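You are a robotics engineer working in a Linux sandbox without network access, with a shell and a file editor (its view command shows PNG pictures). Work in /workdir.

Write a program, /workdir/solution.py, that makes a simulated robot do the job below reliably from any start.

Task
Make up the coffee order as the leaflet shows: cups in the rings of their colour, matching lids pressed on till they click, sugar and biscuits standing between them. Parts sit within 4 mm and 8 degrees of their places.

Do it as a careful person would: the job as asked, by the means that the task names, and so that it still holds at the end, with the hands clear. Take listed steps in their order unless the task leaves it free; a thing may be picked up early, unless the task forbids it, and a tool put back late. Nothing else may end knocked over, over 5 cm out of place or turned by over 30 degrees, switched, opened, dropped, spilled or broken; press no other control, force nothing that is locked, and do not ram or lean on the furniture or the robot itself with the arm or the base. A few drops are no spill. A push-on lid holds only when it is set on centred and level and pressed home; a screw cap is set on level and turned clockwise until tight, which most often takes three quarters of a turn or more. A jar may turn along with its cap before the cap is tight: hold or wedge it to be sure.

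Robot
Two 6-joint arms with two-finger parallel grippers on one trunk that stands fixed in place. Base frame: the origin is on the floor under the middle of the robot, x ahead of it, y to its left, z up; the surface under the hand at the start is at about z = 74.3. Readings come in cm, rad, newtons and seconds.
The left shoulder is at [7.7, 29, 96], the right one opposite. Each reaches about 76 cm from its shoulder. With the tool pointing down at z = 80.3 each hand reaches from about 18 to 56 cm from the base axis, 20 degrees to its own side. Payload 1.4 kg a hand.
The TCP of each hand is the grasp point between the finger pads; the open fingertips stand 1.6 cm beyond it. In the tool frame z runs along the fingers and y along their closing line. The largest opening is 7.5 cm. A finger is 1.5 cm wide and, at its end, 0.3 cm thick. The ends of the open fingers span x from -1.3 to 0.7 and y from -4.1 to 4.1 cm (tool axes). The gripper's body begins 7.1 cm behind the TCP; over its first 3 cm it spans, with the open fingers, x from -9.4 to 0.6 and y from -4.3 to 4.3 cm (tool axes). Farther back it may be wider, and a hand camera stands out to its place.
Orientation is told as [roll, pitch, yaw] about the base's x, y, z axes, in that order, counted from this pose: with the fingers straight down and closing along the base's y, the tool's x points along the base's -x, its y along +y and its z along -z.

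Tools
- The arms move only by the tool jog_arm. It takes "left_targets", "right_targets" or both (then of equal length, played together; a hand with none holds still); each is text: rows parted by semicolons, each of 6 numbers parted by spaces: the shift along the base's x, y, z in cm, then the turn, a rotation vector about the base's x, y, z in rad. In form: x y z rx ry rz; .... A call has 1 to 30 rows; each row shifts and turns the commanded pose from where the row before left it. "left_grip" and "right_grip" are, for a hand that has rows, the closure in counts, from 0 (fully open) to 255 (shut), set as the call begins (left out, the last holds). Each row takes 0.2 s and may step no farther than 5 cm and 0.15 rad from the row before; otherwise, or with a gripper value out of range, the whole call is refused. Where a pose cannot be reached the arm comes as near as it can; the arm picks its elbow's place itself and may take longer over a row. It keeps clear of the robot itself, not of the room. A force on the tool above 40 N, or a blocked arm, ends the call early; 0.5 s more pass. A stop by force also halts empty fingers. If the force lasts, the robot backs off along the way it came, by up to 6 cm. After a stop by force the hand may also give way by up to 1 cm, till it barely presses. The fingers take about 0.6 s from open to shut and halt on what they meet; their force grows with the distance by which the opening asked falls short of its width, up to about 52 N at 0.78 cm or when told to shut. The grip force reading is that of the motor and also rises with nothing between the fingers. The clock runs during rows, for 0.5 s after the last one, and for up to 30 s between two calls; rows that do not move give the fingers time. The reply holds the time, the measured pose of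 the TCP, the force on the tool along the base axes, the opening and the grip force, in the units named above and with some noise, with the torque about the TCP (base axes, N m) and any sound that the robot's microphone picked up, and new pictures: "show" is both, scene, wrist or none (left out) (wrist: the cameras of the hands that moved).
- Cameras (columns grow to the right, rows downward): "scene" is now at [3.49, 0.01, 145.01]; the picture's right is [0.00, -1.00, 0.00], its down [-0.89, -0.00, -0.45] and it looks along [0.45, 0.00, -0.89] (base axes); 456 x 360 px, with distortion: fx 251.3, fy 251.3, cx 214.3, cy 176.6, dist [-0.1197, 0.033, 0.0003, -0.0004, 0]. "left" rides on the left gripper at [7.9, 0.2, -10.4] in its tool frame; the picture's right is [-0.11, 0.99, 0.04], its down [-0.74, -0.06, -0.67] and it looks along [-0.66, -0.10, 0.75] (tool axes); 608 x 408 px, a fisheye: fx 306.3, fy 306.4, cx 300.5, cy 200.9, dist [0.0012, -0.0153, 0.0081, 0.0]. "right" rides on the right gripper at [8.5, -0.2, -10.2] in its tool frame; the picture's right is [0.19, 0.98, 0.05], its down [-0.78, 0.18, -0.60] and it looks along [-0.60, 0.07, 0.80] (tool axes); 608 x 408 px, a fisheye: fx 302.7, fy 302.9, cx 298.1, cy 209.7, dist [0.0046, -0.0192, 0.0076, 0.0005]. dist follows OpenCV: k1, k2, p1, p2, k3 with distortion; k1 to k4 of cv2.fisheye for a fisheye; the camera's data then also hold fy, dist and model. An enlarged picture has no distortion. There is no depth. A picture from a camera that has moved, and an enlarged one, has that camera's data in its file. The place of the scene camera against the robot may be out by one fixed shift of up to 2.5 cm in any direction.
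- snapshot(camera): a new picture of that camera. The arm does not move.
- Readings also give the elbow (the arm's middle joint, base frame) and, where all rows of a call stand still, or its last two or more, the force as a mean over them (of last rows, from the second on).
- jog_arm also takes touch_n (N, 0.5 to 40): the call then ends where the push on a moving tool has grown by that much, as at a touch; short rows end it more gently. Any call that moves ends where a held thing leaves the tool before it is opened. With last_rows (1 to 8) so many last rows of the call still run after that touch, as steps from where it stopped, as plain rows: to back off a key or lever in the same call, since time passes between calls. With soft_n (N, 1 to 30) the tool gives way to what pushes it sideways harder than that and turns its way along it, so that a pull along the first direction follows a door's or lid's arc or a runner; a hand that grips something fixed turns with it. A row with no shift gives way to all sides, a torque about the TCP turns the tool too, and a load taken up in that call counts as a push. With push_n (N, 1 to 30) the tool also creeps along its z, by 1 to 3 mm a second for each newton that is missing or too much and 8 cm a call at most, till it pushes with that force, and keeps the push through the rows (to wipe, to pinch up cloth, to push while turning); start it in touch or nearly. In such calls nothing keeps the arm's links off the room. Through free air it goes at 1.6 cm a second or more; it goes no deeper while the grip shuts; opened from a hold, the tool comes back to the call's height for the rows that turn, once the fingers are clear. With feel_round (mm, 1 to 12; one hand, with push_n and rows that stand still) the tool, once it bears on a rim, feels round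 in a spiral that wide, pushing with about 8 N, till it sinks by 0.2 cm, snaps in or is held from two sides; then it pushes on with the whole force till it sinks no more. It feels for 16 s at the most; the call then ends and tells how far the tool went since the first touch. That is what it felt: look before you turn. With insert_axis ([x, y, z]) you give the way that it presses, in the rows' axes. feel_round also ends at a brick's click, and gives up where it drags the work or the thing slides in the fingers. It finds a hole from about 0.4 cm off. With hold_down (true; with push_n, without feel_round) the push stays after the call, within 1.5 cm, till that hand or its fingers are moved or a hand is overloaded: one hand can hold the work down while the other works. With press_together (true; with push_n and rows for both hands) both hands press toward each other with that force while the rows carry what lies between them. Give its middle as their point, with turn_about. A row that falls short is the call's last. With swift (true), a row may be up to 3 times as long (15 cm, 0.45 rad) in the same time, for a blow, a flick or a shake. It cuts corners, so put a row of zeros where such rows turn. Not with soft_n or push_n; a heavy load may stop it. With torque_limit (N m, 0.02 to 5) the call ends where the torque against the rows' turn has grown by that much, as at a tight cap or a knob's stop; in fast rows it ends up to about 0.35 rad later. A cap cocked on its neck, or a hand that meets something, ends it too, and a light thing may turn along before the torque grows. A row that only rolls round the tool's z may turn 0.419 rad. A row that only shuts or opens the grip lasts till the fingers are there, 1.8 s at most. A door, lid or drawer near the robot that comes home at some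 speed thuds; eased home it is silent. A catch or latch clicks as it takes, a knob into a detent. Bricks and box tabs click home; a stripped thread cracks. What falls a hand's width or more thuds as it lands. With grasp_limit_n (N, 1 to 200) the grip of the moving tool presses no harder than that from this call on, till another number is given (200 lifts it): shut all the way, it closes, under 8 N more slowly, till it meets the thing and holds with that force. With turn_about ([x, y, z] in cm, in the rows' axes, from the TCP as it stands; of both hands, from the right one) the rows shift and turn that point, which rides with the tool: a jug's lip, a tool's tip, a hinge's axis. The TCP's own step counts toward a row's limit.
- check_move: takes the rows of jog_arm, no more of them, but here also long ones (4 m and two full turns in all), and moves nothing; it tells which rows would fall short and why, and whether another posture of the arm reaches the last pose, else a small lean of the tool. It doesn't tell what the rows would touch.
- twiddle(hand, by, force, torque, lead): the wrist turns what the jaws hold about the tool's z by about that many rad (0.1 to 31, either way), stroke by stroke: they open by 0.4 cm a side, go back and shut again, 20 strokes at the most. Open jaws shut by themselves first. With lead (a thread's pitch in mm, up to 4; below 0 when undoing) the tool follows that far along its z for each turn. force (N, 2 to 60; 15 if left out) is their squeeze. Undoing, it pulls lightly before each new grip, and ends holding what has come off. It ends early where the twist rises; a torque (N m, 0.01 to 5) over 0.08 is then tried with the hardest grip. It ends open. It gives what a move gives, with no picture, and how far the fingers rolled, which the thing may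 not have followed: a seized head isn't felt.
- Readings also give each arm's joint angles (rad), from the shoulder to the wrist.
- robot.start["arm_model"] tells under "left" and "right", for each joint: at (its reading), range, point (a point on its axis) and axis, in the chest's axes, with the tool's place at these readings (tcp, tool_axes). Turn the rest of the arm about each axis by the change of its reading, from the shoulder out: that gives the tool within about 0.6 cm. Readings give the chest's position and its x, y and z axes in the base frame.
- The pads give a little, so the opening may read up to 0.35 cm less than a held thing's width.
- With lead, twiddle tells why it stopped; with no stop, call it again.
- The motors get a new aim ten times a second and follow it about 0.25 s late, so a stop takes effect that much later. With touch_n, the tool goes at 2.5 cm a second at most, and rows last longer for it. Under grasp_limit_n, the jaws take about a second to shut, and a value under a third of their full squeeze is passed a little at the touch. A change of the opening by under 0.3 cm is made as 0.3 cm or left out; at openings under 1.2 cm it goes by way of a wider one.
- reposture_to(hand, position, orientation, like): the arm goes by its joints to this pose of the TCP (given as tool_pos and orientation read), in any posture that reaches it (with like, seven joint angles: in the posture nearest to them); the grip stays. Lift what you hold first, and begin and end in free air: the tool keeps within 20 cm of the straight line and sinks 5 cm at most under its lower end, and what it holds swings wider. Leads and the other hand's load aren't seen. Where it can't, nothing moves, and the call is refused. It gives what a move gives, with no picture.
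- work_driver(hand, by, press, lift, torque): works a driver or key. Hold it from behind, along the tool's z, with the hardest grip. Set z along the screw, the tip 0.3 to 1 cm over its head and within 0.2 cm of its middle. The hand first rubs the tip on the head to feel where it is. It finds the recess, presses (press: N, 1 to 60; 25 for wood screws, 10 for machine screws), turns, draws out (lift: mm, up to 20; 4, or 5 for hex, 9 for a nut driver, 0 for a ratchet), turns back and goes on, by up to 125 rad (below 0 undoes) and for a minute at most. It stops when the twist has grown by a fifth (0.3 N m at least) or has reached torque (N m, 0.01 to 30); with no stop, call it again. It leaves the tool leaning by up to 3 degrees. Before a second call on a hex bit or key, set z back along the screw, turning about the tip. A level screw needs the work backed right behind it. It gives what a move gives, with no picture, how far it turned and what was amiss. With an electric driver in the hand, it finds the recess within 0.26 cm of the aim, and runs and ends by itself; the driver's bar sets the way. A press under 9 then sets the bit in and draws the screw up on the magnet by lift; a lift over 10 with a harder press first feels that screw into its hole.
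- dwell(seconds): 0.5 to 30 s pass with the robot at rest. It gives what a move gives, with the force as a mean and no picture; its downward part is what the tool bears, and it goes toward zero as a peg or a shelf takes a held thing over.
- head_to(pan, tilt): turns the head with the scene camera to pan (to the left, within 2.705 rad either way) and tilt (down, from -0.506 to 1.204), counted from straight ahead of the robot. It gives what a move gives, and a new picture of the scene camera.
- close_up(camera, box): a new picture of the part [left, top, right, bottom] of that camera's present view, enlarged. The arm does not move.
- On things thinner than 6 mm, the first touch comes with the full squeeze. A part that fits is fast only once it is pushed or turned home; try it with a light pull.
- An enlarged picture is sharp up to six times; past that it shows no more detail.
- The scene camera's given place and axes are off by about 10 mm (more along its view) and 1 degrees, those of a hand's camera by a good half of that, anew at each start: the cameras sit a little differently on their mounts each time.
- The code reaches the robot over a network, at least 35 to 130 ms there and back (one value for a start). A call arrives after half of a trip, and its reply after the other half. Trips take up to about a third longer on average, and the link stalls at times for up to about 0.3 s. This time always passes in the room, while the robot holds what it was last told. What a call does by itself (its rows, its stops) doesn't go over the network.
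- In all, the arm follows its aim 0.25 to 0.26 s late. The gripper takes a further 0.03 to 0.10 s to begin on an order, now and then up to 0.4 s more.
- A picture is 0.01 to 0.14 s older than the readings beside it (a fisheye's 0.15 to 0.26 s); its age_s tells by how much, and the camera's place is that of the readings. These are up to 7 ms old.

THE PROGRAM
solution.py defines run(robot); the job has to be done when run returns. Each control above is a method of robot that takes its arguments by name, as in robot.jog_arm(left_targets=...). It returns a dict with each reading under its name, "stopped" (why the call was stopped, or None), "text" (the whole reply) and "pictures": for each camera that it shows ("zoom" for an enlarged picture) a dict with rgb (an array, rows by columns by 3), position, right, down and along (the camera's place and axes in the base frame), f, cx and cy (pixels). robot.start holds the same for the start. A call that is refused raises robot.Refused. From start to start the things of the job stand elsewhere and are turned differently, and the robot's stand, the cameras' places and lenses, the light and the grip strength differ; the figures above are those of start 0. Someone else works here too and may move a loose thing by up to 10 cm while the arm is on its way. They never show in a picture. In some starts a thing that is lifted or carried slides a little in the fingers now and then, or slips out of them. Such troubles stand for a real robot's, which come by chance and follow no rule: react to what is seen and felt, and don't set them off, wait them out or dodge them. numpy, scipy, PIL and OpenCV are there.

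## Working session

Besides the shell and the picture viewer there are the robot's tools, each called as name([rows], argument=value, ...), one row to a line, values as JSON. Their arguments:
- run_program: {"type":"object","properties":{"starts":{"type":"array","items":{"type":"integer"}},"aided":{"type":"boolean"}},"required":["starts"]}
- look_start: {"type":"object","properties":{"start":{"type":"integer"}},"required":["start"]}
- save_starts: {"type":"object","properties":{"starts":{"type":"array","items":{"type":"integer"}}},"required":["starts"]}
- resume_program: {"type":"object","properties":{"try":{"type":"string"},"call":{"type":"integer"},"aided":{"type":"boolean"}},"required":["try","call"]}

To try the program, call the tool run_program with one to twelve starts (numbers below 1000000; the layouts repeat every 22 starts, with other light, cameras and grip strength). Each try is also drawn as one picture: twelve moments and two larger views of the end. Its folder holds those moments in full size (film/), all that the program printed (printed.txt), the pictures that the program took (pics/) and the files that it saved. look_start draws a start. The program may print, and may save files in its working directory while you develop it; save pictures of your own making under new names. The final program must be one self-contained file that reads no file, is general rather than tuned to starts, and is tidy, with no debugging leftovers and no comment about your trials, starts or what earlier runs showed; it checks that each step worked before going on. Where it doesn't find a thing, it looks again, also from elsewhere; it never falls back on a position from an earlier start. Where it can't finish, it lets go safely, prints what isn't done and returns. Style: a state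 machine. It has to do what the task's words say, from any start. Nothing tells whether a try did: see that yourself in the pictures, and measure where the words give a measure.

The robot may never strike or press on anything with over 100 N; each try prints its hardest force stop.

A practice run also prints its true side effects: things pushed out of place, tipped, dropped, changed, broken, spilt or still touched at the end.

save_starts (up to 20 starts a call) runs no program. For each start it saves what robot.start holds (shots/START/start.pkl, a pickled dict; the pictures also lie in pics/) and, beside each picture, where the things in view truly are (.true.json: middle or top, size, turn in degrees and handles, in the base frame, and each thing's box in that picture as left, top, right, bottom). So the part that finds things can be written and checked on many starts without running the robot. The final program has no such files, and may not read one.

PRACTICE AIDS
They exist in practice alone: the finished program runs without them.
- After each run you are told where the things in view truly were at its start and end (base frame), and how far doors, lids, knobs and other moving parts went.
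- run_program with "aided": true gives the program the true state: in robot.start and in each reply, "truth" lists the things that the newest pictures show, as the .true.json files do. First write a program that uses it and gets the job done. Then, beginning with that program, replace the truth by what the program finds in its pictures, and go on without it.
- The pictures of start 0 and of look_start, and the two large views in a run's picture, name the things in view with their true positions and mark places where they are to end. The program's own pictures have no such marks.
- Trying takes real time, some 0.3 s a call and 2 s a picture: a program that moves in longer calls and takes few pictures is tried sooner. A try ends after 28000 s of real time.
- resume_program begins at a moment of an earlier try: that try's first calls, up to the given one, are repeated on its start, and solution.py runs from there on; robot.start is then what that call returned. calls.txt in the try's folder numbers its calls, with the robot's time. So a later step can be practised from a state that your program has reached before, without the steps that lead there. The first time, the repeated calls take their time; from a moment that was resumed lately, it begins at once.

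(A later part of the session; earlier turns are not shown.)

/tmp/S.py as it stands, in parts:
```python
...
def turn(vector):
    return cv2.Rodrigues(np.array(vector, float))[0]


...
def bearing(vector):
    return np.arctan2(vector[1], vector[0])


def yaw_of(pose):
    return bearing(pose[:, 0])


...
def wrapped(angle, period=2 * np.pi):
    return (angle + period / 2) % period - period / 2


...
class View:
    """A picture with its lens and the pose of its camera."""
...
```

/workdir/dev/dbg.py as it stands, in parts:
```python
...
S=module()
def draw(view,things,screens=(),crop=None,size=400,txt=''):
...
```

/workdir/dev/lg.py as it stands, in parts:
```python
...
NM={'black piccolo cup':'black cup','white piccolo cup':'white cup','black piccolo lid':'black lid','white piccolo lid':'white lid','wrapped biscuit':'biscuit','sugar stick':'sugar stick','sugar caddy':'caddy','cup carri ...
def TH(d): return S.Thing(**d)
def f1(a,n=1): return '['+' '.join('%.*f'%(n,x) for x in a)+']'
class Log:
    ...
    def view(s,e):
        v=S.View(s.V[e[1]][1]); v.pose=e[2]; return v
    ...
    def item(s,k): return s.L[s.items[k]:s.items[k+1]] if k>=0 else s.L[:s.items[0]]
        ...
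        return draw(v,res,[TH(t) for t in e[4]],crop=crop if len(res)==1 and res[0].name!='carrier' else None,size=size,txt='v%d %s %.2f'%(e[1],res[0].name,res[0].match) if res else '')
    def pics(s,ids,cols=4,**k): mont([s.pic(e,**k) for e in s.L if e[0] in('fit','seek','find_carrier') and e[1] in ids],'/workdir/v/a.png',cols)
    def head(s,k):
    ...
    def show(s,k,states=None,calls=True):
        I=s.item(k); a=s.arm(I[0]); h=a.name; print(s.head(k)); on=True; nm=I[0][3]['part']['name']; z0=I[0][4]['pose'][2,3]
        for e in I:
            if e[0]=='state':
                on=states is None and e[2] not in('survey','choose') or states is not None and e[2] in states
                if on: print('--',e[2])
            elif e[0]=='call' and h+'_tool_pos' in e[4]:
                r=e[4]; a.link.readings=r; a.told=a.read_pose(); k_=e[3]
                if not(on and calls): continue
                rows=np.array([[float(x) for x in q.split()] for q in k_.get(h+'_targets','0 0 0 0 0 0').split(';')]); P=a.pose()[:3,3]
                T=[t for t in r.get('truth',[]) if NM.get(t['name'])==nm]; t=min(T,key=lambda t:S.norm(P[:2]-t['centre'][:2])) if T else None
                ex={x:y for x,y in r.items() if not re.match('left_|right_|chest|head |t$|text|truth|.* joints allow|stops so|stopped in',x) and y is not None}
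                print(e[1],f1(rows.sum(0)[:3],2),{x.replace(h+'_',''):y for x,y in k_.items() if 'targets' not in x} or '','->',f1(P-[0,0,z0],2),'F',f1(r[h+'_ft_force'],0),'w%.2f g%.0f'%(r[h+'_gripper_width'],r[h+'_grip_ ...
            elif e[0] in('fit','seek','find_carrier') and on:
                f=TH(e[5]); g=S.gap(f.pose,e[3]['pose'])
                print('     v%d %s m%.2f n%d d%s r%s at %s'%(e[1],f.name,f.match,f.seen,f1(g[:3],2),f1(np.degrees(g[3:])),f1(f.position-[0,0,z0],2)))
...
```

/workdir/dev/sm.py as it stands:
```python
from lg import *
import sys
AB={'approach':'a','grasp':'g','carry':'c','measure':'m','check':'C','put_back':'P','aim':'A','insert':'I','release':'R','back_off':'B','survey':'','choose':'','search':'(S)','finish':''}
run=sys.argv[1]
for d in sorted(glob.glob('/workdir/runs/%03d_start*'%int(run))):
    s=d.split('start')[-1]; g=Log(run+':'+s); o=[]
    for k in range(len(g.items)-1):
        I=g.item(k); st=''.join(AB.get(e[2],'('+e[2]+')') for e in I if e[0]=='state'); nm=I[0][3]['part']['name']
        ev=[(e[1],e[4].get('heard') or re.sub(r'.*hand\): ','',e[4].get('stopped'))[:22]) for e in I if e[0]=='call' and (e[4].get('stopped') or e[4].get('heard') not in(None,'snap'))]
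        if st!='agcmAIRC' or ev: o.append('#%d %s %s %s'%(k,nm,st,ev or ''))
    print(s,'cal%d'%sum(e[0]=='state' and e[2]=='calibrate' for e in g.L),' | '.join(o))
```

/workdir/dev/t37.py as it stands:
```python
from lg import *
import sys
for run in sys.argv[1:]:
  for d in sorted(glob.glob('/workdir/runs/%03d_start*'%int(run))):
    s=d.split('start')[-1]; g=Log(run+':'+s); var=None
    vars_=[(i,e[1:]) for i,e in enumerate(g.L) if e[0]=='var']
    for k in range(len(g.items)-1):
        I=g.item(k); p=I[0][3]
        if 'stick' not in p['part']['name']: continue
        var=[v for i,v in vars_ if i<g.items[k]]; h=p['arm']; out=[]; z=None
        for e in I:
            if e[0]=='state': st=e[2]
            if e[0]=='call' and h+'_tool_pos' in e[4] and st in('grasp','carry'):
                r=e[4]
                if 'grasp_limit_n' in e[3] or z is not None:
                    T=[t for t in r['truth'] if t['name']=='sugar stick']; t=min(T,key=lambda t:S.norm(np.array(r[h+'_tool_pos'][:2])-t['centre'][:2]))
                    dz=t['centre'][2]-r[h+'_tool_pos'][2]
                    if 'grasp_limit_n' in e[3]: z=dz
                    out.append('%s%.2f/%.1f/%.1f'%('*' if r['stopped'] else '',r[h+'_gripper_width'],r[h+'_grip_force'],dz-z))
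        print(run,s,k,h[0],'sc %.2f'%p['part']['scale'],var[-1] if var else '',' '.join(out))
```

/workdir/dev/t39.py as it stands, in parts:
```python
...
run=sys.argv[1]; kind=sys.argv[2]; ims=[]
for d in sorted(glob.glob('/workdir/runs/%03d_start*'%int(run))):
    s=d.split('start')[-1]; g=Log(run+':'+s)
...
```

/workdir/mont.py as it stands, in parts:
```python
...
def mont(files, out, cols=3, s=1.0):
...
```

run_program(starts=[66,67,68,69,70,71,72,73,74,75,46,52], aided=true)

```text
start 66: the program ran to its end; ended at 242 s after 149 calls; force stops 0; side effects: none; picture: runs/014_start66/film.png
truly, at the start (base frame, cm): cup carrier middle [36.4, -2.5, 75.8], turned -16.0 degrees; black piccolo cup middle [26.2, 21.5, 77.4], turned -111.0 degrees; black piccolo cup middle [38.2, 18.6, 77.4], turned -131.0 degrees; white piccolo cup middle [30.1, -21.4, 77.4], turned -76.0 degrees; white piccolo cup middle [40.7, -23.2, 77.4], turned -111.0 degrees; wrapped biscuit middle [55.5, 23.0, 78.6], turned 103.0 degrees; sugar stick middle [54.1, 29.0, 78.7]; wrapped biscuit middle [54.0, -27.8, 78.6], turned 73.0 degrees; sugar stick middle [53.1, -33.9, 78.7]; black piccolo lid middle [34.5, 34.2, 75.1], turned -78.0 degrees; black piccolo lid middle [45.3, 30.6, 75.1], turned -50.0 degrees; white piccolo lid middle [25.1, -34.5, 75.1], turned -20.0 degrees; white piccolo lid middle [36.5, -37.2, 75.1], turned 7.0 degrees; sugar caddy middle [53.6, -30.7, 75.6], turned -99.0 degrees; leaflet middle [67.3, -2.8, 87.7], turned -99.0 degrees; sugar caddy middle [54.8, 25.8, 75.6], turned -77.0 degrees
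truly, at the end (base frame, cm): cup carrier middle [36.4, -2.6, 75.8], turned -16.0 degrees; black piccolo cup middle [26.2, 21.5, 77.4], turned -111.0 degrees; black piccolo cup middle [38.2, 18.6, 77.4], turned -131.0 degrees; white piccolo cup middle [30.1, -21.4, 77.4], turned -76.0 degrees; white piccolo cup middle [40.7, -23.2, 77.4], turned -111.0 degrees; wrapped biscuit middle [55.5, 23.0, 78.6], turned 103.0 degrees; sugar stick middle [36.8, -0.5, 78.2]; wrapped biscuit middle [54.0, -27.8, 78.6], turned 73.0 degrees; sugar stick middle [37.4, -1.9, 77.9]; black piccolo lid middle [34.5, 34.2, 75.1], turned -78.0 degrees; black piccolo lid middle [45.3, 30.6, 75.1], turned -50.0 degrees; white piccolo lid middle [25.1, -34.5, 75.1], turned -20.0 degrees; white piccolo lid middle [36.5, -37.2, 75.1], turned 7.0 degrees; sugar caddy middle [53.6, -30.7, 75.6], turned -99.0 degrees
Not done: white cup, white lid, black cup, black lid, biscuit, white cup, white lid, black cup, black lid, biscuit
calls 149 views 63 real 389 cpu 20

start 67: the program ran to its end; ended at 262 s after 176 calls; force stops 0; side effects: none; picture: runs/014_start67/film.png
truly, at the start (base frame, cm): cup carrier middle [46.8, 9.0, 74.6], turned -96.0 degrees; black piccolo cup middle [32.0, 23.4, 76.1], turned -79.0 degrees; black piccolo cup middle [46.7, 28.8, 76.1], turned -94.0 degrees; white piccolo cup middle [32.3, -15.5, 76.1], turned -87.0 degrees; white piccolo cup middle [39.5, -18.3, 76.1], turned -111.0 degrees; wrapped biscuit middle [60.5, 31.5, 77.1], turned 132.0 degrees; wrapped biscuit middle [61.7, -10.7, 77.1], turned 96.0 degrees; sugar stick middle [62.3, -16.3, 77.2]; black piccolo lid middle [32.7, 36.3, 73.9], turned -48.0 degrees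; black piccolo lid middle [46.5, 38.5, 73.9], turned -71.0 degrees; white piccolo lid middle [40.4, -27.8, 73.9], turned -25.0 degrees; white piccolo lid middle [50.1, -28.4, 73.9], turned 67.0 degrees; sugar caddy middle [58.7, 33.4, 74.4], turned -48.0 degrees
truly, at the end (base frame, cm): cup carrier middle [46.8, 9.0, 74.6], turned -96.0 degrees; black piccolo cup middle [32.0, 23.4, 76.1], turned -79.0 degrees; black piccolo cup middle [46.7, 28.8, 76.1], turned -94.0 degrees; white piccolo cup middle [32.3, -15.5, 76.1], turned -87.0 degrees; white piccolo cup middle [39.5, -18.3, 76.1], turned -111.0 degrees; wrapped biscuit middle [60.5, 31.5, 77.1], turned 132.0 degrees; sugar stick middle [48.6, 8.8, 77.0]; wrapped biscuit middle [61.7, -10.7, 77.1], turned 96.0 degrees; sugar stick middle [44.9, 9.4, 76.7]; black piccolo lid middle [32.7, 36.3, 73.9], turned -48.0 degrees; black piccolo lid middle [46.5, 38.5, 73.9], turned -71.0 degrees; white piccolo lid middle [40.4, -27.8, 73.9], turned -25.0 degrees; white piccolo lid middle [50.1, -28.4, 73.9], turned 67.0 degrees
Not done: white cup, white lid, black cup, black lid, biscuit, white cup, white lid, black cup, black lid, biscuit
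calls 176 views 77 real 422 cpu 22

start 68: the program ran to its end; ended at 267 s after 166 calls; force stops 0; side effects: none; picture: runs/014_start68/film.png
truly, at the start (base frame, cm): cup carrier middle [41.7, 6.3, 74.6], turned 90.0 degrees; black piccolo cup middle [30.7, 27.8, 76.1], turned 67.0 degrees; black piccolo cup middle [45.8, 25.5, 76.1], turned -69.0 degrees; white piccolo cup middle [40.6, -13.7, 76.1], turned -80.0 degrees; white piccolo cup middle [49.0, -13.6, 76.1], turned -92.0 degrees; wrapped biscuit middle [58.5, 28.5, 77.1], turned 115.0 degrees; sugar stick middle [56.2, 33.6, 77.2]; wrapped biscuit middle [63.5, -13.1, 77.1], turned 88.0 degrees; sugar stick middle [63.3, -18.7, 77.2]; black piccolo lid middle [33.1, 39.9, 74.0], turned -65.0 degrees; black piccolo lid middle [51.1, 45.0, 74.0], turned -62.0 degrees; white piccolo lid middle [40.9, -24.9, 74.0], turned -52.0 degrees; white piccolo lid middle [55.6, -27.4, 74.0], turned 100.0 degrees; sugar caddy middle [57.4, 30.9, 74.4], turned -65.0 degrees; sugar caddy middle [63.4, -15.7, 74.4], turned -92.0 degrees
truly, at the end (base frame, cm): cup carrier middle [41.7, 6.3, 74.6], turned 90.0 degrees; black piccolo cup middle [30.7, 27.8, 76.1], turned 67.0 degrees; black piccolo cup middle [45.8, 25.5, 76.1], turned -69.0 degrees; white piccolo cup middle [40.6, -13.7, 76.1], turned -80.0 degrees; white piccolo cup middle [49.0, -13.6, 76.1], turned -92.0 degrees; wrapped biscuit middle [58.5, 28.5, 77.1], turned 115.0 degrees; sugar stick middle [39.8, 6.1, 76.9]; wrapped biscuit middle [63.5, -13.1, 77.1], turned 88.0 degrees; sugar stick middle [43.7, 6.2, 77.0]; black piccolo lid middle [33.1, 39.9, 74.0], turned -65.0 degrees; black piccolo lid middle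 [51.1, 45.0, 74.0], turned -62.0 degrees; white piccolo lid middle [40.9, -24.9, 74.0], turned -52.0 degrees; white piccolo lid middle [55.6, -27.4, 74.0], turned 100.0 degrees
Not done: white cup, white lid, black cup, black lid, biscuit, white cup, white lid, black cup, black lid, biscuit
calls 166 views 68 real 386 cpu 23

start 69: the program ran to its end; ended at 262 s after 158 calls; force stops 0; side effects: none; picture: runs/014_start69/film.png
truly, at the start (base frame, cm): cup carrier middle [42.6, 0.1, 75.3], turned -175.0 degrees; black piccolo cup middle [36.1, 23.3, 76.8], turned -85.0 degrees; black piccolo cup middle [59.6, 15.6, 76.8], turned -60.0 degrees; white piccolo cup middle [31.6, -16.5, 76.8], turned -106.0 degrees; white piccolo cup middle [43.8, -19.2, 76.8], turned -37.0 degrees; wrapped biscuit middle [64.9, 26.1, 77.9], turned 86.0 degrees; sugar stick middle [65.1, 31.8, 78.0]; wrapped biscuit middle [66.2, -17.5, 77.9], turned 66.0 degrees; sugar stick middle [63.8, -22.7, 78.0]; black piccolo lid middle [41.4, 37.2, 74.6], turned 138.0 degrees; black piccolo lid middle [50.1, 27.3, 74.6], turned -92.0 degrees; white piccolo lid middle [39.4, -34.4, 74.6], turned -22.0 degrees; white piccolo lid middle [56.0, -32.3, 74.6], turned 60.0 degrees
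truly, at the end (base frame, cm): cup carrier middle [42.6, 0.1, 75.3], turned -175.0 degrees; black piccolo cup middle [36.1, 23.3, 76.8], turned -85.0 degrees; black piccolo cup middle [59.6, 15.6, 76.8], turned -60.0 degrees; white piccolo cup middle [31.6, -16.5, 76.8], turned -106.0 degrees; white piccolo cup middle [43.8, -19.2, 76.8], turned -37.0 degrees; wrapped biscuit middle [64.9, 26.1, 77.9], turned 86.0 degrees; sugar stick middle [42.8, -1.8, 77.8]; wrapped biscuit middle [66.2, -17.5, 77.9], turned 66.0 degrees; sugar stick middle [63.9, -22.8, 78.0]; black piccolo lid middle [41.4, 37.2, 74.6], turned 138.0 degrees; black piccolo lid middle [50.1, 27.3, 74.6], turned -92.0 degrees; white piccolo lid middle [39.4, -34.4, 74.6], turned -22.0 degrees; white piccolo lid middle [56.0, -32.3, 74.6], turned 60.0 degrees
Not done: white cup, white lid, black cup, black lid, biscuit, white cup, white lid, black cup, black lid, sugar stick, biscuit
calls 158 views 62 real 339 cpu 26

start 70: the program ran to its end; ended at 225 s after 143 calls; force stops 0; side effects: none; picture: runs/014_start70/film.png
truly, at the start (base frame, cm): cup carrier middle [33.3, 2.5, 75.9], turned -115.0 degrees; black piccolo cup middle [31.3, 21.9, 77.5], turned -101.0 degrees; black piccolo cup middle [39.0, 22.6, 77.5], turned -105.0 degrees; white piccolo cup middle [24.7, -18.9, 77.5], turned 180.0 degrees; white piccolo cup middle [49.6, -16.5, 77.5], turned -111.0 degrees; wrapped biscuit middle [52.6, 22.5, 78.6], turned 108.0 degrees; sugar stick middle [50.6, 28.1, 78.7]; wrapped biscuit middle [52.8, -26.4, 78.6], turned 111.0 degrees; sugar stick middle [54.8, -31.9, 78.7]; black piccolo lid middle [31.3, 34.6, 75.2], turned -51.0 degrees; black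 piccolo lid middle [42.8, 34.0, 75.2], turned -155.0 degrees; white piccolo lid middle [23.8, -35.2, 75.2], turned 24.0 degrees; white piccolo lid middle [38.3, -27.7, 75.2], turned -6.0 degrees; sugar caddy middle [53.8, -29.0, 75.7], turned -69.0 degrees; leaflet middle [66.1, -1.1, 86.8], turned -88.0 degrees; sugar caddy middle [51.7, 25.1, 75.7], turned -70.0 degrees
truly, at the end (base frame, cm): cup carrier middle [33.3, 2.5, 75.9], turned -115.0 degrees; black piccolo cup middle [31.3, 21.9, 77.5], turned -101.0 degrees; black piccolo cup middle [39.0, 22.6, 77.5], turned -105.0 degrees; white piccolo cup middle [24.7, -18.9, 77.5], turned 180.0 degrees; white piccolo cup middle [49.6, -16.5, 77.5], turned -111.0 degrees; wrapped biscuit middle [52.6, 22.5, 78.6], turned 108.0 degrees; sugar stick middle [35.3, 1.5, 78.5]; wrapped biscuit middle [52.8, -26.4, 78.6], turned 111.0 degrees; sugar stick middle [31.4, 3.5, 78.5]; black piccolo lid middle [31.3, 34.6, 75.2], turned -51.0 degrees; black piccolo lid middle [42.8, 34.0, 75.2], turned -155.0 degrees; white piccolo lid middle [23.8, -35.2, 75.2], turned 24.0 degrees; white piccolo lid middle [38.3, -27.7, 75.2], turned -6.0 degrees
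Not done: white cup, white lid, black cup, black lid, biscuit, white cup, white lid, black cup, black lid, biscuit
calls 143 views 62 real 344 cpu 20

start 71: the program ran to its end; ended at 287 s after 191 calls; force stops 0; side effects: none; picture: runs/014_start71/film.png
truly, at the start (base frame, cm): cup carrier middle [46.0, 8.2, 75.1], turned 92.0 degrees; black piccolo cup middle [28.5, 25.2, 76.6], turned -66.0 degrees; black piccolo cup middle [36.9, 26.6, 76.6], turned -77.0 degrees; white piccolo cup middle [40.6, -18.8, 76.6], turned -69.0 degrees; white piccolo cup middle [50.0, -12.4, 76.6], turned -80.0 degrees; wrapped biscuit middle [61.6, 31.4, 77.7], turned 80.0 degrees; sugar stick middle [62.6, 37.1, 77.8]; wrapped biscuit middle [59.8, -23.6, 77.7], turned 107.0 degrees; sugar stick middle [61.4, -29.1, 77.8]; black piccolo lid middle [31.6, 39.0, 74.4], turned -94.0 degrees; black piccolo lid middle [48.5, 27.6, 74.4], turned -22.0 degrees; white piccolo lid middle [35.7, -28.1, 74.4], turned 22.0 degrees; white piccolo lid middle [51.4, -27.0, 74.4], turned 50.0 degrees; sugar caddy middle [62.1, 34.1, 74.9], turned -100.0 degrees; sugar caddy middle [60.5, -26.2, 74.9], turned -73.0 degrees
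truly, at the end (base frame, cm): cup carrier middle [46.0, 8.2, 75.1], turned 92.0 degrees; black piccolo cup middle [28.5, 25.2, 76.6], turned -66.0 degrees; black piccolo cup middle [36.9, 26.6, 76.6], turned -77.0 degrees; white piccolo cup middle [40.6, -18.8, 76.6], turned -69.0 degrees; white piccolo cup middle [50.0, -12.4, 76.6], turned -80.0 degrees; wrapped biscuit middle [61.6, 31.4, 77.7], turned 80.0 degrees; sugar stick middle [62.6, 37.2, 77.7]; wrapped biscuit middle [59.8, -23.6, 77.7], turned 107.0 degrees; sugar stick middle [44.1, 8.3, 77.5]; black piccolo lid middle [31.6, 39.0, 74.4], turned -94.0 degrees; black piccolo lid middle [48.5, 27.6, 74.4], turned -22.0 degrees; white piccolo lid middle [35.7, -28.1, 74.4], turned 22.0 degrees; white piccolo lid middle [51.4, -27.0, 74.4], turned 50.0 degrees
Not done: white cup, white lid, black cup, black lid, biscuit, white cup, white lid, black cup, black lid, sugar stick, biscuit
calls 191 views 76 real 405 cpu 25

start 72: the program ran to its end; ended at 274 s after 159 calls; force stops 0; side effects: none; picture: runs/014_start72/film.png
truly, at the start (base frame, cm): cup carrier middle [49.8, -3.7, 74.7], turned -97.0 degrees; black piccolo cup middle [42.2, 21.2, 76.2], turned -87.0 degrees; black piccolo cup middle [52.1, 15.0, 76.2], turned -85.0 degrees; white piccolo cup middle [29.6, -19.4, 76.2], turned -100.0 degrees; white piccolo cup middle [46.8, -23.7, 76.2], turned 148.0 degrees; wrapped biscuit middle [62.6, 19.8, 77.3], turned 110.0 degrees; sugar stick middle [61.1, 25.3, 77.4]; wrapped biscuit middle [55.3, -30.6, 77.3], turned 98.0 degrees; sugar stick middle [56.1, -36.2, 77.4]; black piccolo lid middle [34.2, 27.5, 74.1], turned -53.0 degrees; black piccolo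 lid middle [53.1, 26.7, 74.1], turned -155.0 degrees; white piccolo lid middle [32.8, -30.2, 74.1], turned -38.0 degrees; white piccolo lid middle [45.0, -37.1, 74.1], turned 50.0 degrees; sugar caddy middle [61.9, 22.4, 74.5], turned -75.0 degrees; sugar caddy middle [55.7, -33.3, 74.5], turned -82.0 degrees
truly, at the end (base frame, cm): cup carrier middle [49.8, -3.7, 74.7], turned -97.0 degrees; black piccolo cup middle [42.2, 21.2, 76.2], turned -87.0 degrees; black piccolo cup middle [52.1, 15.0, 76.2], turned -85.0 degrees; white piccolo cup middle [29.6, -19.4, 76.2], turned -100.0 degrees; white piccolo cup middle [46.8, -23.7, 76.2], turned 148.0 degrees; wrapped biscuit middle [62.6, 19.8, 77.3], turned 110.0 degrees; sugar stick middle [61.0, 25.2, 77.4]; wrapped biscuit middle [55.3, -30.6, 77.3], turned 98.0 degrees; sugar stick middle [48.0, -3.4, 77.0]; black piccolo lid middle [34.2, 27.5, 74.1], turned -53.0 degrees; black piccolo lid middle [53.1, 26.7, 74.1], turned -155.0 degrees; white piccolo lid middle [32.8, -30.2, 74.1], turned -38.0 degrees; white piccolo lid middle [45.0, -37.1, 74.1], turned 50.0 degrees
Not done: white cup, white lid, black cup, black lid, sugar stick, biscuit, white cup, white lid, black cup, black lid, biscuit
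calls 159 views 63 real 362 cpu 26

start 73: the program ran to its end; ended at 239 s after 146 calls; force stops 0; side effects: none; picture: runs/014_start73/film.png
truly, at the start (base frame, cm): cup carrier middle [33.3, 4.8, 75.2], turned -177.0 degrees; black piccolo cup middle [21.8, 23.5, 76.8], turned -96.0 degrees; black piccolo cup middle [36.4, 20.4, 76.8], turned -83.0 degrees; white piccolo cup middle [29.4, -17.5, 76.8], turned -80.0 degrees; white piccolo cup middle [37.9, -16.8, 76.8], turned -120.0 degrees; wrapped biscuit middle [52.6, 25.4, 77.9], turned 76.0 degrees; sugar stick middle [54.0, 31.2, 78.0]; wrapped biscuit middle [47.4, -26.0, 77.9], turned 75.0 degrees; sugar stick middle [45.9, -31.8, 78.0]; black piccolo lid middle [31.6, 36.1, 74.5], turned -142.0 degrees; black piccolo lid middle [44.2, 33.3, 74.5], turned -65.0 degrees; white piccolo lid middle [26.0, -31.3, 74.5], turned -13.0 degrees; white piccolo lid middle [34.9, -34.8, 74.5], turned 41.0 degrees; sugar caddy middle [53.3, 28.1, 75.0], turned -104.0 degrees; sugar caddy middle [46.7, -28.7, 75.0], turned -105.0 degrees; leaflet middle [66.2, 0.4, 87.9], turned -100.0 degrees
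truly, at the end (base frame, cm): cup carrier middle [33.3, 4.8, 75.2], turned -177.0 degrees; black piccolo cup middle [21.8, 23.5, 76.8], turned -96.0 degrees; black piccolo cup middle [36.4, 20.4, 76.8], turned -83.0 degrees; white piccolo cup middle [29.4, -17.5, 76.8], turned -80.0 degrees; white piccolo cup middle [37.9, -16.8, 76.8], turned -120.0 degrees; wrapped biscuit middle [52.6, 25.4, 77.9], turned 76.0 degrees; sugar stick middle [33.3, 2.8, 77.7]; wrapped biscuit middle [47.4, -26.0, 77.9], turned 75.0 degrees; sugar stick middle [33.3, 6.7, 77.5]; black piccolo lid middle [31.6, 36.1, 74.5], turned -142.0 degrees; black piccolo lid middle [44.2, 33.3, 74.5], turned -65.0 degrees; white piccolo lid middle [26.0, -31.3, 74.5], turned -13.0 degrees; white piccolo lid middle [34.9, -34.8, 74.5], turned 41.0 degrees; sugar caddy middle [46.7, -28.7, 75.0], turned -105.0 degrees
Not done: white cup, white lid, black cup, black lid, biscuit, white cup, white lid, black cup, black lid, biscuit
calls 146 views 63 real 387 cpu 20

start 74: the program ran to its end; ended at 335 s after 200 calls; force stops 0; side effects: none; picture: runs/014_start74/film.png
truly, at the start (base frame, cm): cup carrier middle [39.1, 3.1, 74.7], turned -96.0 degrees; black piccolo cup middle [30.8, 25.0, 76.4], turned 127.0 degrees; black piccolo cup middle [44.4, 24.6, 76.4], turned -85.0 degrees; white piccolo cup middle [32.4, -16.3, 76.4], turned -65.0 degrees; white piccolo cup middle [41.7, -16.9, 76.4], turned -10.0 degrees; wrapped biscuit middle [56.0, 30.5, 77.6], turned -94.0 degrees; sugar stick middle [55.8, 36.9, 77.7]; wrapped biscuit middle [53.6, -19.0, 77.6], turned 88.0 degrees; sugar stick middle [54.1, -25.4, 77.7]; black piccolo lid middle [31.1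, 38.7, 73.9], turned -22.0 degrees; black piccolo lid middle [45.4, 35.1, 73.9], turned -58.0 degrees; white piccolo lid middle [27.4, -29.8, 73.9], turned 31.0 degrees; white piccolo lid middle [44.1, -33.7, 73.9], turned 52.0 degrees; sugar caddy middle [55.9, 33.5, 74.4], turned -88.0 degrees; leaflet middle [68.4, 3.0, 86.9], turned -90.0 degrees; sugar caddy middle [53.8, -22.0, 74.4], turned -86.0 degrees
truly, at the end (base frame, cm): cup carrier middle [39.1, 3.1, 74.7], turned -96.0 degrees; black piccolo cup middle [30.8, 25.0, 76.4], turned 127.0 degrees; black piccolo cup middle [44.4, 24.6, 76.4], turned -85.0 degrees; white piccolo cup middle [32.4, -16.3, 76.4], turned -65.0 degrees; white piccolo cup middle [41.7, -16.9, 76.4], turned -10.0 degrees; wrapped biscuit middle [56.0, 30.5, 77.6], turned -94.0 degrees; sugar stick middle [41.6, 2.9, 77.3]; wrapped biscuit middle [53.6, -19.0, 77.6], turned 88.0 degrees; sugar stick middle [38.3, 7.4, 76.9]; black piccolo lid middle [31.1, 38.7, 73.9], turned -22.0 degrees; black piccolo lid middle [45.4, 35.1, 73.9], turned -58.0 degrees; white piccolo lid middle [27.4, -29.8, 73.9], turned 31.0 degrees; white piccolo lid middle [44.1, -33.7, 73.9], turned 52.0 degrees
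Not done: white cup, white lid, black cup, black lid, biscuit, white cup, white lid, black cup, black lid, biscuit
calls 200 views 74 real 507 cpu 25

start 75: the program ran to its end; ended at 340 s after 212 calls; force stops 0; side effects: none; picture: runs/014_start75/film.png
truly, at the start (base frame, cm): cup carrier middle [37.1, 0.4, 74.9], turned 176.0 degrees; black piccolo cup middle [31.0, 26.3, 76.5], turned -24.0 degrees; black piccolo cup middle [43.2, 24.8, 76.5], turned -90.0 degrees; white piccolo cup middle [27.3, -18.0, 76.5], turned -87.0 degrees; white piccolo cup middle [44.4, -17.3, 76.5], turned -14.0 degrees; wrapped biscuit middle [53.6, 20.3, 77.6], turned -87.0 degrees; sugar stick middle [54.2, 26.2, 77.7]; wrapped biscuit middle [52.9, -20.9, 77.6], turned 117.0 degrees; sugar stick middle [55.6, -26.2, 77.7]; black piccolo lid middle [31.4, 34.6, 74.2], turned -48.0 degrees; black piccolo lid middle [52.0, 38.5, 74.2], turned -4.0 degrees; white piccolo lid middle [26.6, -26.9, 74.2], turned -9.0 degrees; white piccolo lid middle [36.1, -28.1, 74.2], turned 113.0 degrees; sugar caddy middle [53.9, 23.1, 74.7], turned -96.0 degrees; sugar caddy middle [54.2, -23.4, 74.7], turned -63.0 degrees; leaflet middle [70.2, 5.8, 85.9], turned -93.0 degrees
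truly, at the end (base frame, cm): cup carrier middle [37.1, 0.4, 74.9], turned 176.0 degrees; black piccolo cup middle [31.0, 26.3, 76.5], turned -24.0 degrees; black piccolo cup middle [43.2, 24.8, 76.5], turned -90.0 degrees; white piccolo cup middle [27.3, -18.0, 76.5], turned -87.0 degrees; white piccolo cup middle [44.4, -17.3, 76.5], turned -14.0 degrees; wrapped biscuit middle [53.6, 20.3, 77.6], turned -87.0 degrees; sugar stick middle [37.2, -2.1, 78.2]; wrapped biscuit middle [52.9, -20.9, 77.6], turned 117.0 degrees; sugar stick middle [37.6, 2.1, 77.0]; black piccolo lid middle [31.4, 34.6, 74.2], turned -48.0 degrees; black piccolo lid middle [52.0, 38.5, 74.2], turned -4.0 degrees; white piccolo lid middle [26.6, -26.9, 74.2], turned -9.0 degrees; white piccolo lid middle [36.1, -28.1, 74.2], turned 113.0 degrees
Not done: white cup, white lid, black cup, black lid, biscuit, white cup, white lid, black cup, black lid, biscuit
calls 212 views 86 real 498 cpu 28

start 46: the program ran to its end; ended at 299 s after 186 calls; force stops 0; side effects: none; picture: runs/014_start46/film.png
truly, at the start (base frame, cm): cup carrier middle [41.7, 6.3, 74.6], turned 90.0 degrees; black piccolo cup middle [30.7, 27.8, 76.1], turned 67.0 degrees; black piccolo cup middle [45.8, 25.5, 76.1], turned -69.0 degrees; white piccolo cup middle [40.6, -13.7, 76.1], turned -80.0 degrees; white piccolo cup middle [49.0, -13.6, 76.1], turned -92.0 degrees; wrapped biscuit middle [58.5, 28.5, 77.1], turned 115.0 degrees; sugar stick middle [56.2, 33.6, 77.2]; wrapped biscuit middle [63.5, -13.1, 77.1], turned 88.0 degrees; sugar stick middle [63.3, -18.7, 77.2]; black piccolo lid middle [33.1, 39.9, 74.0], turned -65.0 degrees; black piccolo lid middle [51.1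, 45.0, 74.0], turned -62.0 degrees; white piccolo lid middle [40.9, -24.9, 74.0], turned -52.0 degrees; white piccolo lid middle [55.6, -27.4, 74.0], turned 100.0 degrees; sugar caddy middle [63.4, -15.7, 74.4], turned -92.0 degrees; sugar caddy middle [57.4, 30.9, 74.4], turned -65.0 degrees
truly, at the end (base frame, cm): cup carrier middle [41.7, 6.3, 74.6], turned 90.0 degrees; black piccolo cup middle [30.7, 27.8, 76.1], turned 67.0 degrees; black piccolo cup middle [45.8, 25.5, 76.1], turned -69.0 degrees; white piccolo cup middle [40.6, -13.7, 76.1], turned -80.0 degrees; white piccolo cup middle [49.0, -13.6, 76.1], turned -92.0 degrees; wrapped biscuit middle [58.5, 28.5, 77.1], turned 115.0 degrees; sugar stick middle [39.9, 6.2, 76.8]; wrapped biscuit middle [63.5, -13.1, 77.1], turned 88.0 degrees; sugar stick middle [46.9, 7.8, 76.7]; black piccolo lid middle [33.1, 39.9, 74.0], turned -65.0 degrees; black piccolo lid middle [51.1, 45.0, 74.0], turned -62.0 degrees; white piccolo lid middle [40.9, -24.9, 74.0], turned -52.0 degrees; white piccolo lid middle [55.6, -27.4, 74.0], turned 100.0 degrees
Not done: white cup, white lid, black cup, black lid, biscuit, white cup, white lid, black cup, black lid, biscuit
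calls 186 views 76 real 430 cpu 26

start 52: the program ran to its end; ended at 290 s after 197 calls; force stops 0; side effects: none; picture: runs/014_start52/film.png
truly, at the start (base frame, cm): cup carrier middle [39.1, 3.1, 74.7], turned -96.0 degrees; black piccolo cup middle [30.8, 25.0, 76.4], turned 127.0 degrees; black piccolo cup middle [44.4, 24.6, 76.4], turned -85.0 degrees; white piccolo cup middle [32.4, -16.3, 76.4], turned -65.0 degrees; white piccolo cup middle [41.7, -16.9, 76.4], turned -10.0 degrees; wrapped biscuit middle [56.0, 30.4, 77.6], turned -94.0 degrees; sugar stick middle [55.8, 36.9, 77.7]; wrapped biscuit middle [53.6, -19.0, 77.6], turned 88.0 degrees; sugar stick middle [54.1, -25.4, 77.7]; black piccolo lid middle [31.1, 38.7, 73.9], turned -22.0 degrees; black piccolo lid middle [45.4, 35.1, 73.9], turned -58.0 degrees; white piccolo lid middle [27.4, -29.8, 73.9], turned 31.0 degrees; white piccolo lid middle [44.1, -33.7, 73.9], turned 52.0 degrees; sugar caddy middle [55.9, 33.4, 74.4], turned -88.0 degrees; leaflet middle [68.4, 2.9, 86.9], turned -90.0 degrees; sugar caddy middle [53.8, -22.0, 74.4], turned -86.0 degrees
truly, at the end (base frame, cm): cup carrier middle [39.1, 3.1, 74.7], turned -96.0 degrees; black piccolo cup middle [30.8, 25.0, 76.4], turned 127.0 degrees; black piccolo cup middle [44.4, 24.6, 76.4], turned -85.0 degrees; white piccolo cup middle [32.4, -16.3, 76.4], turned -65.0 degrees; white piccolo cup middle [41.7, -16.9, 76.4], turned -10.0 degrees; wrapped biscuit middle [56.0, 30.4, 77.6], turned -94.0 degrees; sugar stick middle [55.8, 36.8, 77.7]; wrapped biscuit middle [53.6, -19.0, 77.6], turned 88.0 degrees; sugar stick middle [41.6, 2.9, 77.2]; black piccolo lid middle [31.1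, 38.7, 73.9], turned -22.0 degrees; black piccolo lid middle [45.4, 35.1, 73.9], turned -58.0 degrees; white piccolo lid middle [27.4, -29.8, 73.9], turned 31.0 degrees; white piccolo lid middle [44.1, -33.7, 73.9], turned 52.0 degrees
Not done: white cup, white lid, black cup, black lid, biscuit, white cup, white lid, black cup, black lid, sugar stick, biscuit
calls 197 views 76 real 441 cpu 23
```

```bash
cd /workdir/dev; export OMP_NUM_THREADS=1; python3 sm.py 14 | sed 's/sugar stick //g; s/the held thing left th/L/g' | cut -c1-200; sed -i "s|out.append('%s%.2f/%.1f/%.1f'%('\*' if r\['stopped'\] else '',r\[h+'_gripper_width'\],r\[h+'_grip_force'\],dz-z))|out.append('%s%.2f:%.2f/%.1f'%('*' if r['stopped'] else '',7.5*(1-e[3][h+'_grip']/255),r[h+'_gripper_width'],r[h+'_grip_force']) if 'grasp_limit_n' in e[3] else '(%.1f %.1f)'%(r[h+'_grip_force'],dz-z))|; s|print(run,s,k,h\[0\],'sc %.2f'%p\['part'\]\['scale'\],var\[-1\] if var else '',' '.join(out))|if out: print(s,k,h[0],' '.join(out[1:]).replace('0.','.'))|" t37.py; python3 t37.py 14
```

```text
46 cal1 #1 agB  | #2 agB 
52 cal1 #0 agB  | #1 agcmAAAAIRC  | #2 agB  | #3 agB 
66 cal1 #0 agcmAIRC [(57, 'L')]
67 cal1 #1 agcmAAAAIRC 
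68 cal1 #1 agB 
69 cal1 #0 agB  | #2 agB  | #3 agB 
70 cal1 
71 cal1 #0 agcmAAAAIRC  | #1 agB  | #2 agB  | #3 agB 
72 cal1 #0 agB  | #2 agB  | #3 agB 
73 cal1 
74 cal1 #1 agB  | #2 agB 
75 cal1 #0 agcmAIRC(S)  | #1 agB(S)  | #2 agcmAAIRC 
46 0 l .94:.90/2.1 (1.8 -.1) (1.8 -.1) (1.6 -.1)
46 1 r .94:.90/.3 .85:.90/.5 .76:.74/.0 .65:.74/.0
46 2 r .94:.86/.2 .85:.86/.1 .76:.86/.0 .65:.70/.2
46 3 r .94:.96/.1 .85:.96/.1 .76:.70/.3 .65:.61/2.1 (1.4 -.1) (1.8 -.1) (1.8 -.3)
52 0 l 1.12:1.13/.8 1.03:.94/1.3 .94:.94/.7 .85:.85/.0 .76:.85/.1 .68:.85/.1
52 1 r 1.12:1.14/.4 1.03:.97/2.3 (1.7 -.1) (2.0 -.2) (2.1 -.3)
52 2 l 1.12:1.12/.0 1.03:1.01/.0 .94:1.01/.1 .85:.85/.1 .76:.85/.1 .68:.85/.0
52 3 l 1.12:1.08/.1 1.03:1.08/.1 .94:.85/.0 .85:.85/.1 .76:.85/.0 .68:.85/.1
66 0 l 1.06:1.04/1.6 .97:.90/.0 .88:.90/.0 .79:.80/1.1 *.68:.78/.9 .68:.68/3.9 (3.9 -.1) (4.2 -.1) (3.8 -.2)
66 1 r 1.06:1.06/.1 .97:1.06/.1 .88:.86/.0 .79:.86/.1 .68:.70/.9 (.7 -.0) (.3 -.1) (.6 -.0)
67 0 l .97:.90/.0 .88:.90/.0 .79:.90/.1 .68:.68/4.2 (4.1 -.1) (3.9 -.1) (4.5 -.2)
67 1 r .97:.90/1.6 .88:.90/1.0 .79:.75/1.2 .68:.68/1.8 (1.8 -.1) (2.1 -.1) (2.2 -.3)
68 0 l .94:1.01/.1 .85:1.01/.0 .76:.74/.0 .65:.65/1.7 (1.5 -.1) (1.4 -.2) (1.6 -.1)
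68 1 r .94:.86/.5 .85:.86/.7 .76:.70/.2 .65:.70/.3
68 2 r .94:1.01/.1 .85:1.01/.0 .76:.84/.0 .65:.67/.9 (.2 -.1) (.0 -.1) (.5 -.3)
69 0 l .97:.99/.1 .88:.99/.1 .79:.80/.0 .71:.63/.4
69 1 l .97:.92/.0 .88:.92/.1 .79:.92/.0 .71:.65/.6 (1.0 -.1) (.3 -.1) (1.1 -.2)
69 2 r .97:.97/.0 .88:.97/.1 .79:.97/.1 .71:.73/.5
69 3 r .97:.88/.2 .88:.88/.1 .79:.80/.1 .71:.71/.0
70 0 l 1.03:1.04/1.1 .94:.90/.2 .85:.90/.2 .76:.90/.1 .68:.73/.7 (.5 -.0) (.5 -.0) (1.5 -.2)
70 1 r 1.03:1.05/.8 .94:.92/.1 .85:.92/.0 .76:.92/.1 .68:.70/2.5 (2.0 -.0) (2.1 -.0) (2.5 -.2)
71 0 r .97:.97/.1 .88:.97/.0 .79:.97/.2 .71:.64/.8 (.2 -.1) (.5 -.0) (.1 -.3)
71 1 l .97:.94/1.7 .88:.94/1.7 .79:.79/.0 .71:.79/.1
71 2 l .97:1.01/.0 .88:1.01/.0 .79:.79/.0 .71:.68/.0
71 3 l .97:.97/.0 .88:.97/.0 .79:.97/.1 .71:.72/.0
72 0 r .97:.90/1.2 .85:.90/1.7 .76:.85/.0 .68:.85/.1
72 1 r .97:1.02/.0 .85:.78/.2 .76:.78/.2 .68:.68/2.6 (1.7 -.2) (1.9 -.1) (2.0 -.1)
72 2 l .97:.95/.1 .85:.95/.2 .76:.70/.9 .68:.70/.3
72 3 l .97:1.00/.0 .85:1.00/.0 .76:.80/.5 .68:.65/.3
73 0 l 1.03:1.05/1.4 .94:.90/.0 .85:.90/.1 .76:.90/.0 .68:.66/2.9 (2.4 -.0) (3.4 .1) (2.7 -.2)
73 1 r 1.03:1.05/1.0 .94:.86/.5 .85:.86/.2 .76:.74/1.1 .68:.66/4.8 (4.1 -.0) (4.0 .0) (4.3 -.2)
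74 0 l 1.12:1.12/1.2 1.03:1.01/1.1 .94:.90/.0 .85:.90/.1 .76:.90/.0 .68:.65/2.2 (2.5 .0) (2.1 -.1) (1.6 -.1)
74 1 r 1.12:1.15/.2 1.03:1.01/.2 .94:.90/.0 .85:.79/.1 .76:.79/.0 .68:.79/.1
74 2 r 1.12:1.12/.1 1.03:1.01/.1 .94:1.01/.1 .85:1.01/.0 .76:.72/.4 .68:.72/.2
74 3 r 1.12:1.08/.1 1.03:1.08/.2 .94:.94/.0 .85:.94/.0 .76:.68/1.1 .68:.68/1.0 (.4 -.0) (.7 -.3) (1.1 -.1)
75 0 l 1.03:1.04/.1 .94:1.04/.0 .82:.80/.5 .74:.77/.3 .65:.68/2.3 (3.0 -.0) (2.0 -.1) (2.0 -.2)
75 1 r 1.03:1.06/1.0 .94:1.01/.0 .82:.81/.0 .74:.68/.4 .65:.68/.4
75 2 r 1.03:1.03/.2 .94:1.03/.0 .82:.86/.1 .74:.86/.2 .65:.59/2.2 (2.7 -.0) (2.5 -.1) (2.4 -.3)
```

```bash
cd /workdir/dev; export OMP_NUM_THREADS=1; cat > t40.py <<'E'
from lg import *
import sys
run=sys.argv[1]; ims=[]
for d in sorted(glob.glob('/workdir/runs/%03d_start*'%int(run))):
  s_=d.split('start')[-1]; g=Log(run+':'+s_); vars_=[(i,e[1:]) for i,e in enumerate(g.L) if e[0]=='var']
  for k in range(len(g.items)-1):
    I=g.item(k); p=I[0][3]; nm=p['part']['name']; h=p['arm']
    if 'stick' not in nm: continue
    st=None; o=''; yaw0=S.yaw_of(I[0][4]['pose']); var=[v for i,v in vars_ if i<g.items[k]]; A=None
    for e in I:
        if e[0]=='state': st=e[2]
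        elif e[0]=='foot':
            v=S.View(g.V[e[1]][1]); v.pose=e[2]; A=cv2.resize(np.clip(v.rgb,0,255).astype(np.uint8)[::-1,::-1,::-1],(250,250),interpolation=cv2.INTER_AREA)[:,75:175]
        elif e[0]=='fit' and st=='check' and 'stick' in e[5]['name']:
            B=cv2.resize(draw(g.view(e),[TH(e[3])],[TH(x) for x in e[4]],crop=1.15,size=250),(250,250))[::-1,::-1][:,50:200]; J=np.hstack([A,B] if A is not None else [B]).copy(); cv2.putText(J,'%s#%d %s'%(s_,k,var[-1] if var else ''),(2,14),0,.45,(0,255,255)); ims.append(J)
        elif e[0]=='call' and st in('insert','check') and h+'_tool_pos' in e[4]:
            T=e[4]['truth']; P=np.array(e[4][h+'_tool_pos']); c=[t for t in T if 'carrier' in t['name']]; t=[t for t in T if NM.get(t['name'])==nm]
            if not c or not t: continue
            c=c[0]; s=c['size'][0]/24.4; y=yaw0+S.wrapped(np.radians(c['yaw'])-yaw0,np.pi); H=c['centre']+S.turn([0,0,y])@(p['seat']*s*[1,1,0])+[0,0,5.2*s]
            t=min(t,key=lambda t:S.norm(H-t['centre'])); l=(t['centre']-H)@S.turn([0,0,S.bearing(p['release'][:3,2])])
            if not o: o='%s#%d %s'%(s_,k,var[-1] if var else ''); n=0
            n+=1
            if n<4: o+=' %s'%f1(l)
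            if st=='check': o+=' END %s top %.1f'%(f1(l+[0,0,2.6*s]),t['top_z']-H[2]-1.1*s)
    if o: print(o.replace('0.','.'))
mont(ims,'/workdir/v/a.png',6)
E
python3 t40.py 14
```

```text
46#0 (0, .65, 0) [.2 -.0 -.0] [.2 -.1 -.4] [.4 -.1 -.5] END [.2 -.0 -.2] top -.4
46#3 (0, .45, 1) [-.0 .1 -.1] [.2 .0 -.4] [.4 .1 -.7] END [3.6 .2 -.3] top -2.8
52#1 (0, .65, 0) [.3 -.2 .1] [.4 -.3 -.3] [.5 -.3 -.5] END [.2 -.1 -.3] top -.5
66#0 (0, .45, 0) [.3 -.1 -.0] [.2 -.3 -.4] [.2 -.3 -.7] END [.1 -.1 -.4] top -.7
66#1 (.3, .45, 1) [-.1 .0 -.1] [-.0 .1 -.6] [.0 .2 -.6] END [3.0 1.1 -.6] top -3.6
67#0 (0, .65, 2) [-.1 .1 -.1] [-.2 -.1 -.8] [-.2 -.1 -1.3] END [-.2 -.1 -.1] top -.1
67#1 (0, .45, 3) [.0 -.1 .1] [-.0 .0 -.4] [.1 -.0 -.6] END [.1 .2 -.4] top -.7
68#0 (.3, .45, 0) [.2 -.2 -.0] [.1 .1 -.6] [.1 .1 -1.0] END [.2 -.1 -.1] top -.3
68#2 (0, .65, 1) [-.0 .1 -.1] [.1 .2 -.6] [.1 .2 -1.0] END [.0 -.1 -.0] top -.0
69#1 (0, .45, 2) [-.2 -.0 -.2] [-.2 .1 -1.0] [-.2 .1 -1.5] END [-.0 .1 .0] top -.1
70#0 (0, .65, 0) [.1 -.0 -.2] [.1 -.1 -1.0] [.2 -.1 -1.4] END [.1 -.0 -.0] top -.1
70#1 (0, .45, 1) [.1 .1 -.1] [.0 .1 -.8] [.2 .1 -1.3] END [.1 .1 -.0] top -.0
71#0 (.3, .45, 2) [-.0 -.0 -.0] [-.2 -.2 -1.1] [-.1 -.2 -1.7] END [.2 .1 -.1] top -.1
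72#1 (0, .45, 0) [.2 .0 .2] [.3 -.1 -.3] [.3 -.1 -.4] END [.2 -.0 -.2] top -.3
73#0 (0, .65, 2) [-.1 .1 -.1] [-.0 -.0 -.6] [.1 .1 -1.1] END [-.1 -.0 -.1] top -.1
73#1 (0, .45, 3) [-.2 -.3 -.1] [.0 -.2 -.5] [.1 -.2 -.7] END [-.1 -.2 -.3] top -.5
74#0 (.3, .45, 0) [.2 -.0 -.1] [.1 -.2 -.7] [.0 -.1 -1.5] END [.2 .2 -.2] top -.3
74#3 (0, .65, 1) [.0 .1 -.2] [.2 .3 -.5] [.4 .3 -.8] END [3.9 1.8 -.6] top -3.8
75#0 (0, .45, 2) [-.2 -.1 -.2] [-.0 -.3 -.6] [.2 -.3 -.9] END [.5 -.1 .7] top .5
75#2 (.3, .45, 3) [-.2 -.2 -.1] [-.0 -.2 -.6] [.0 -.2 -.9] END [-.0 -.5 -.5] top -.8
```

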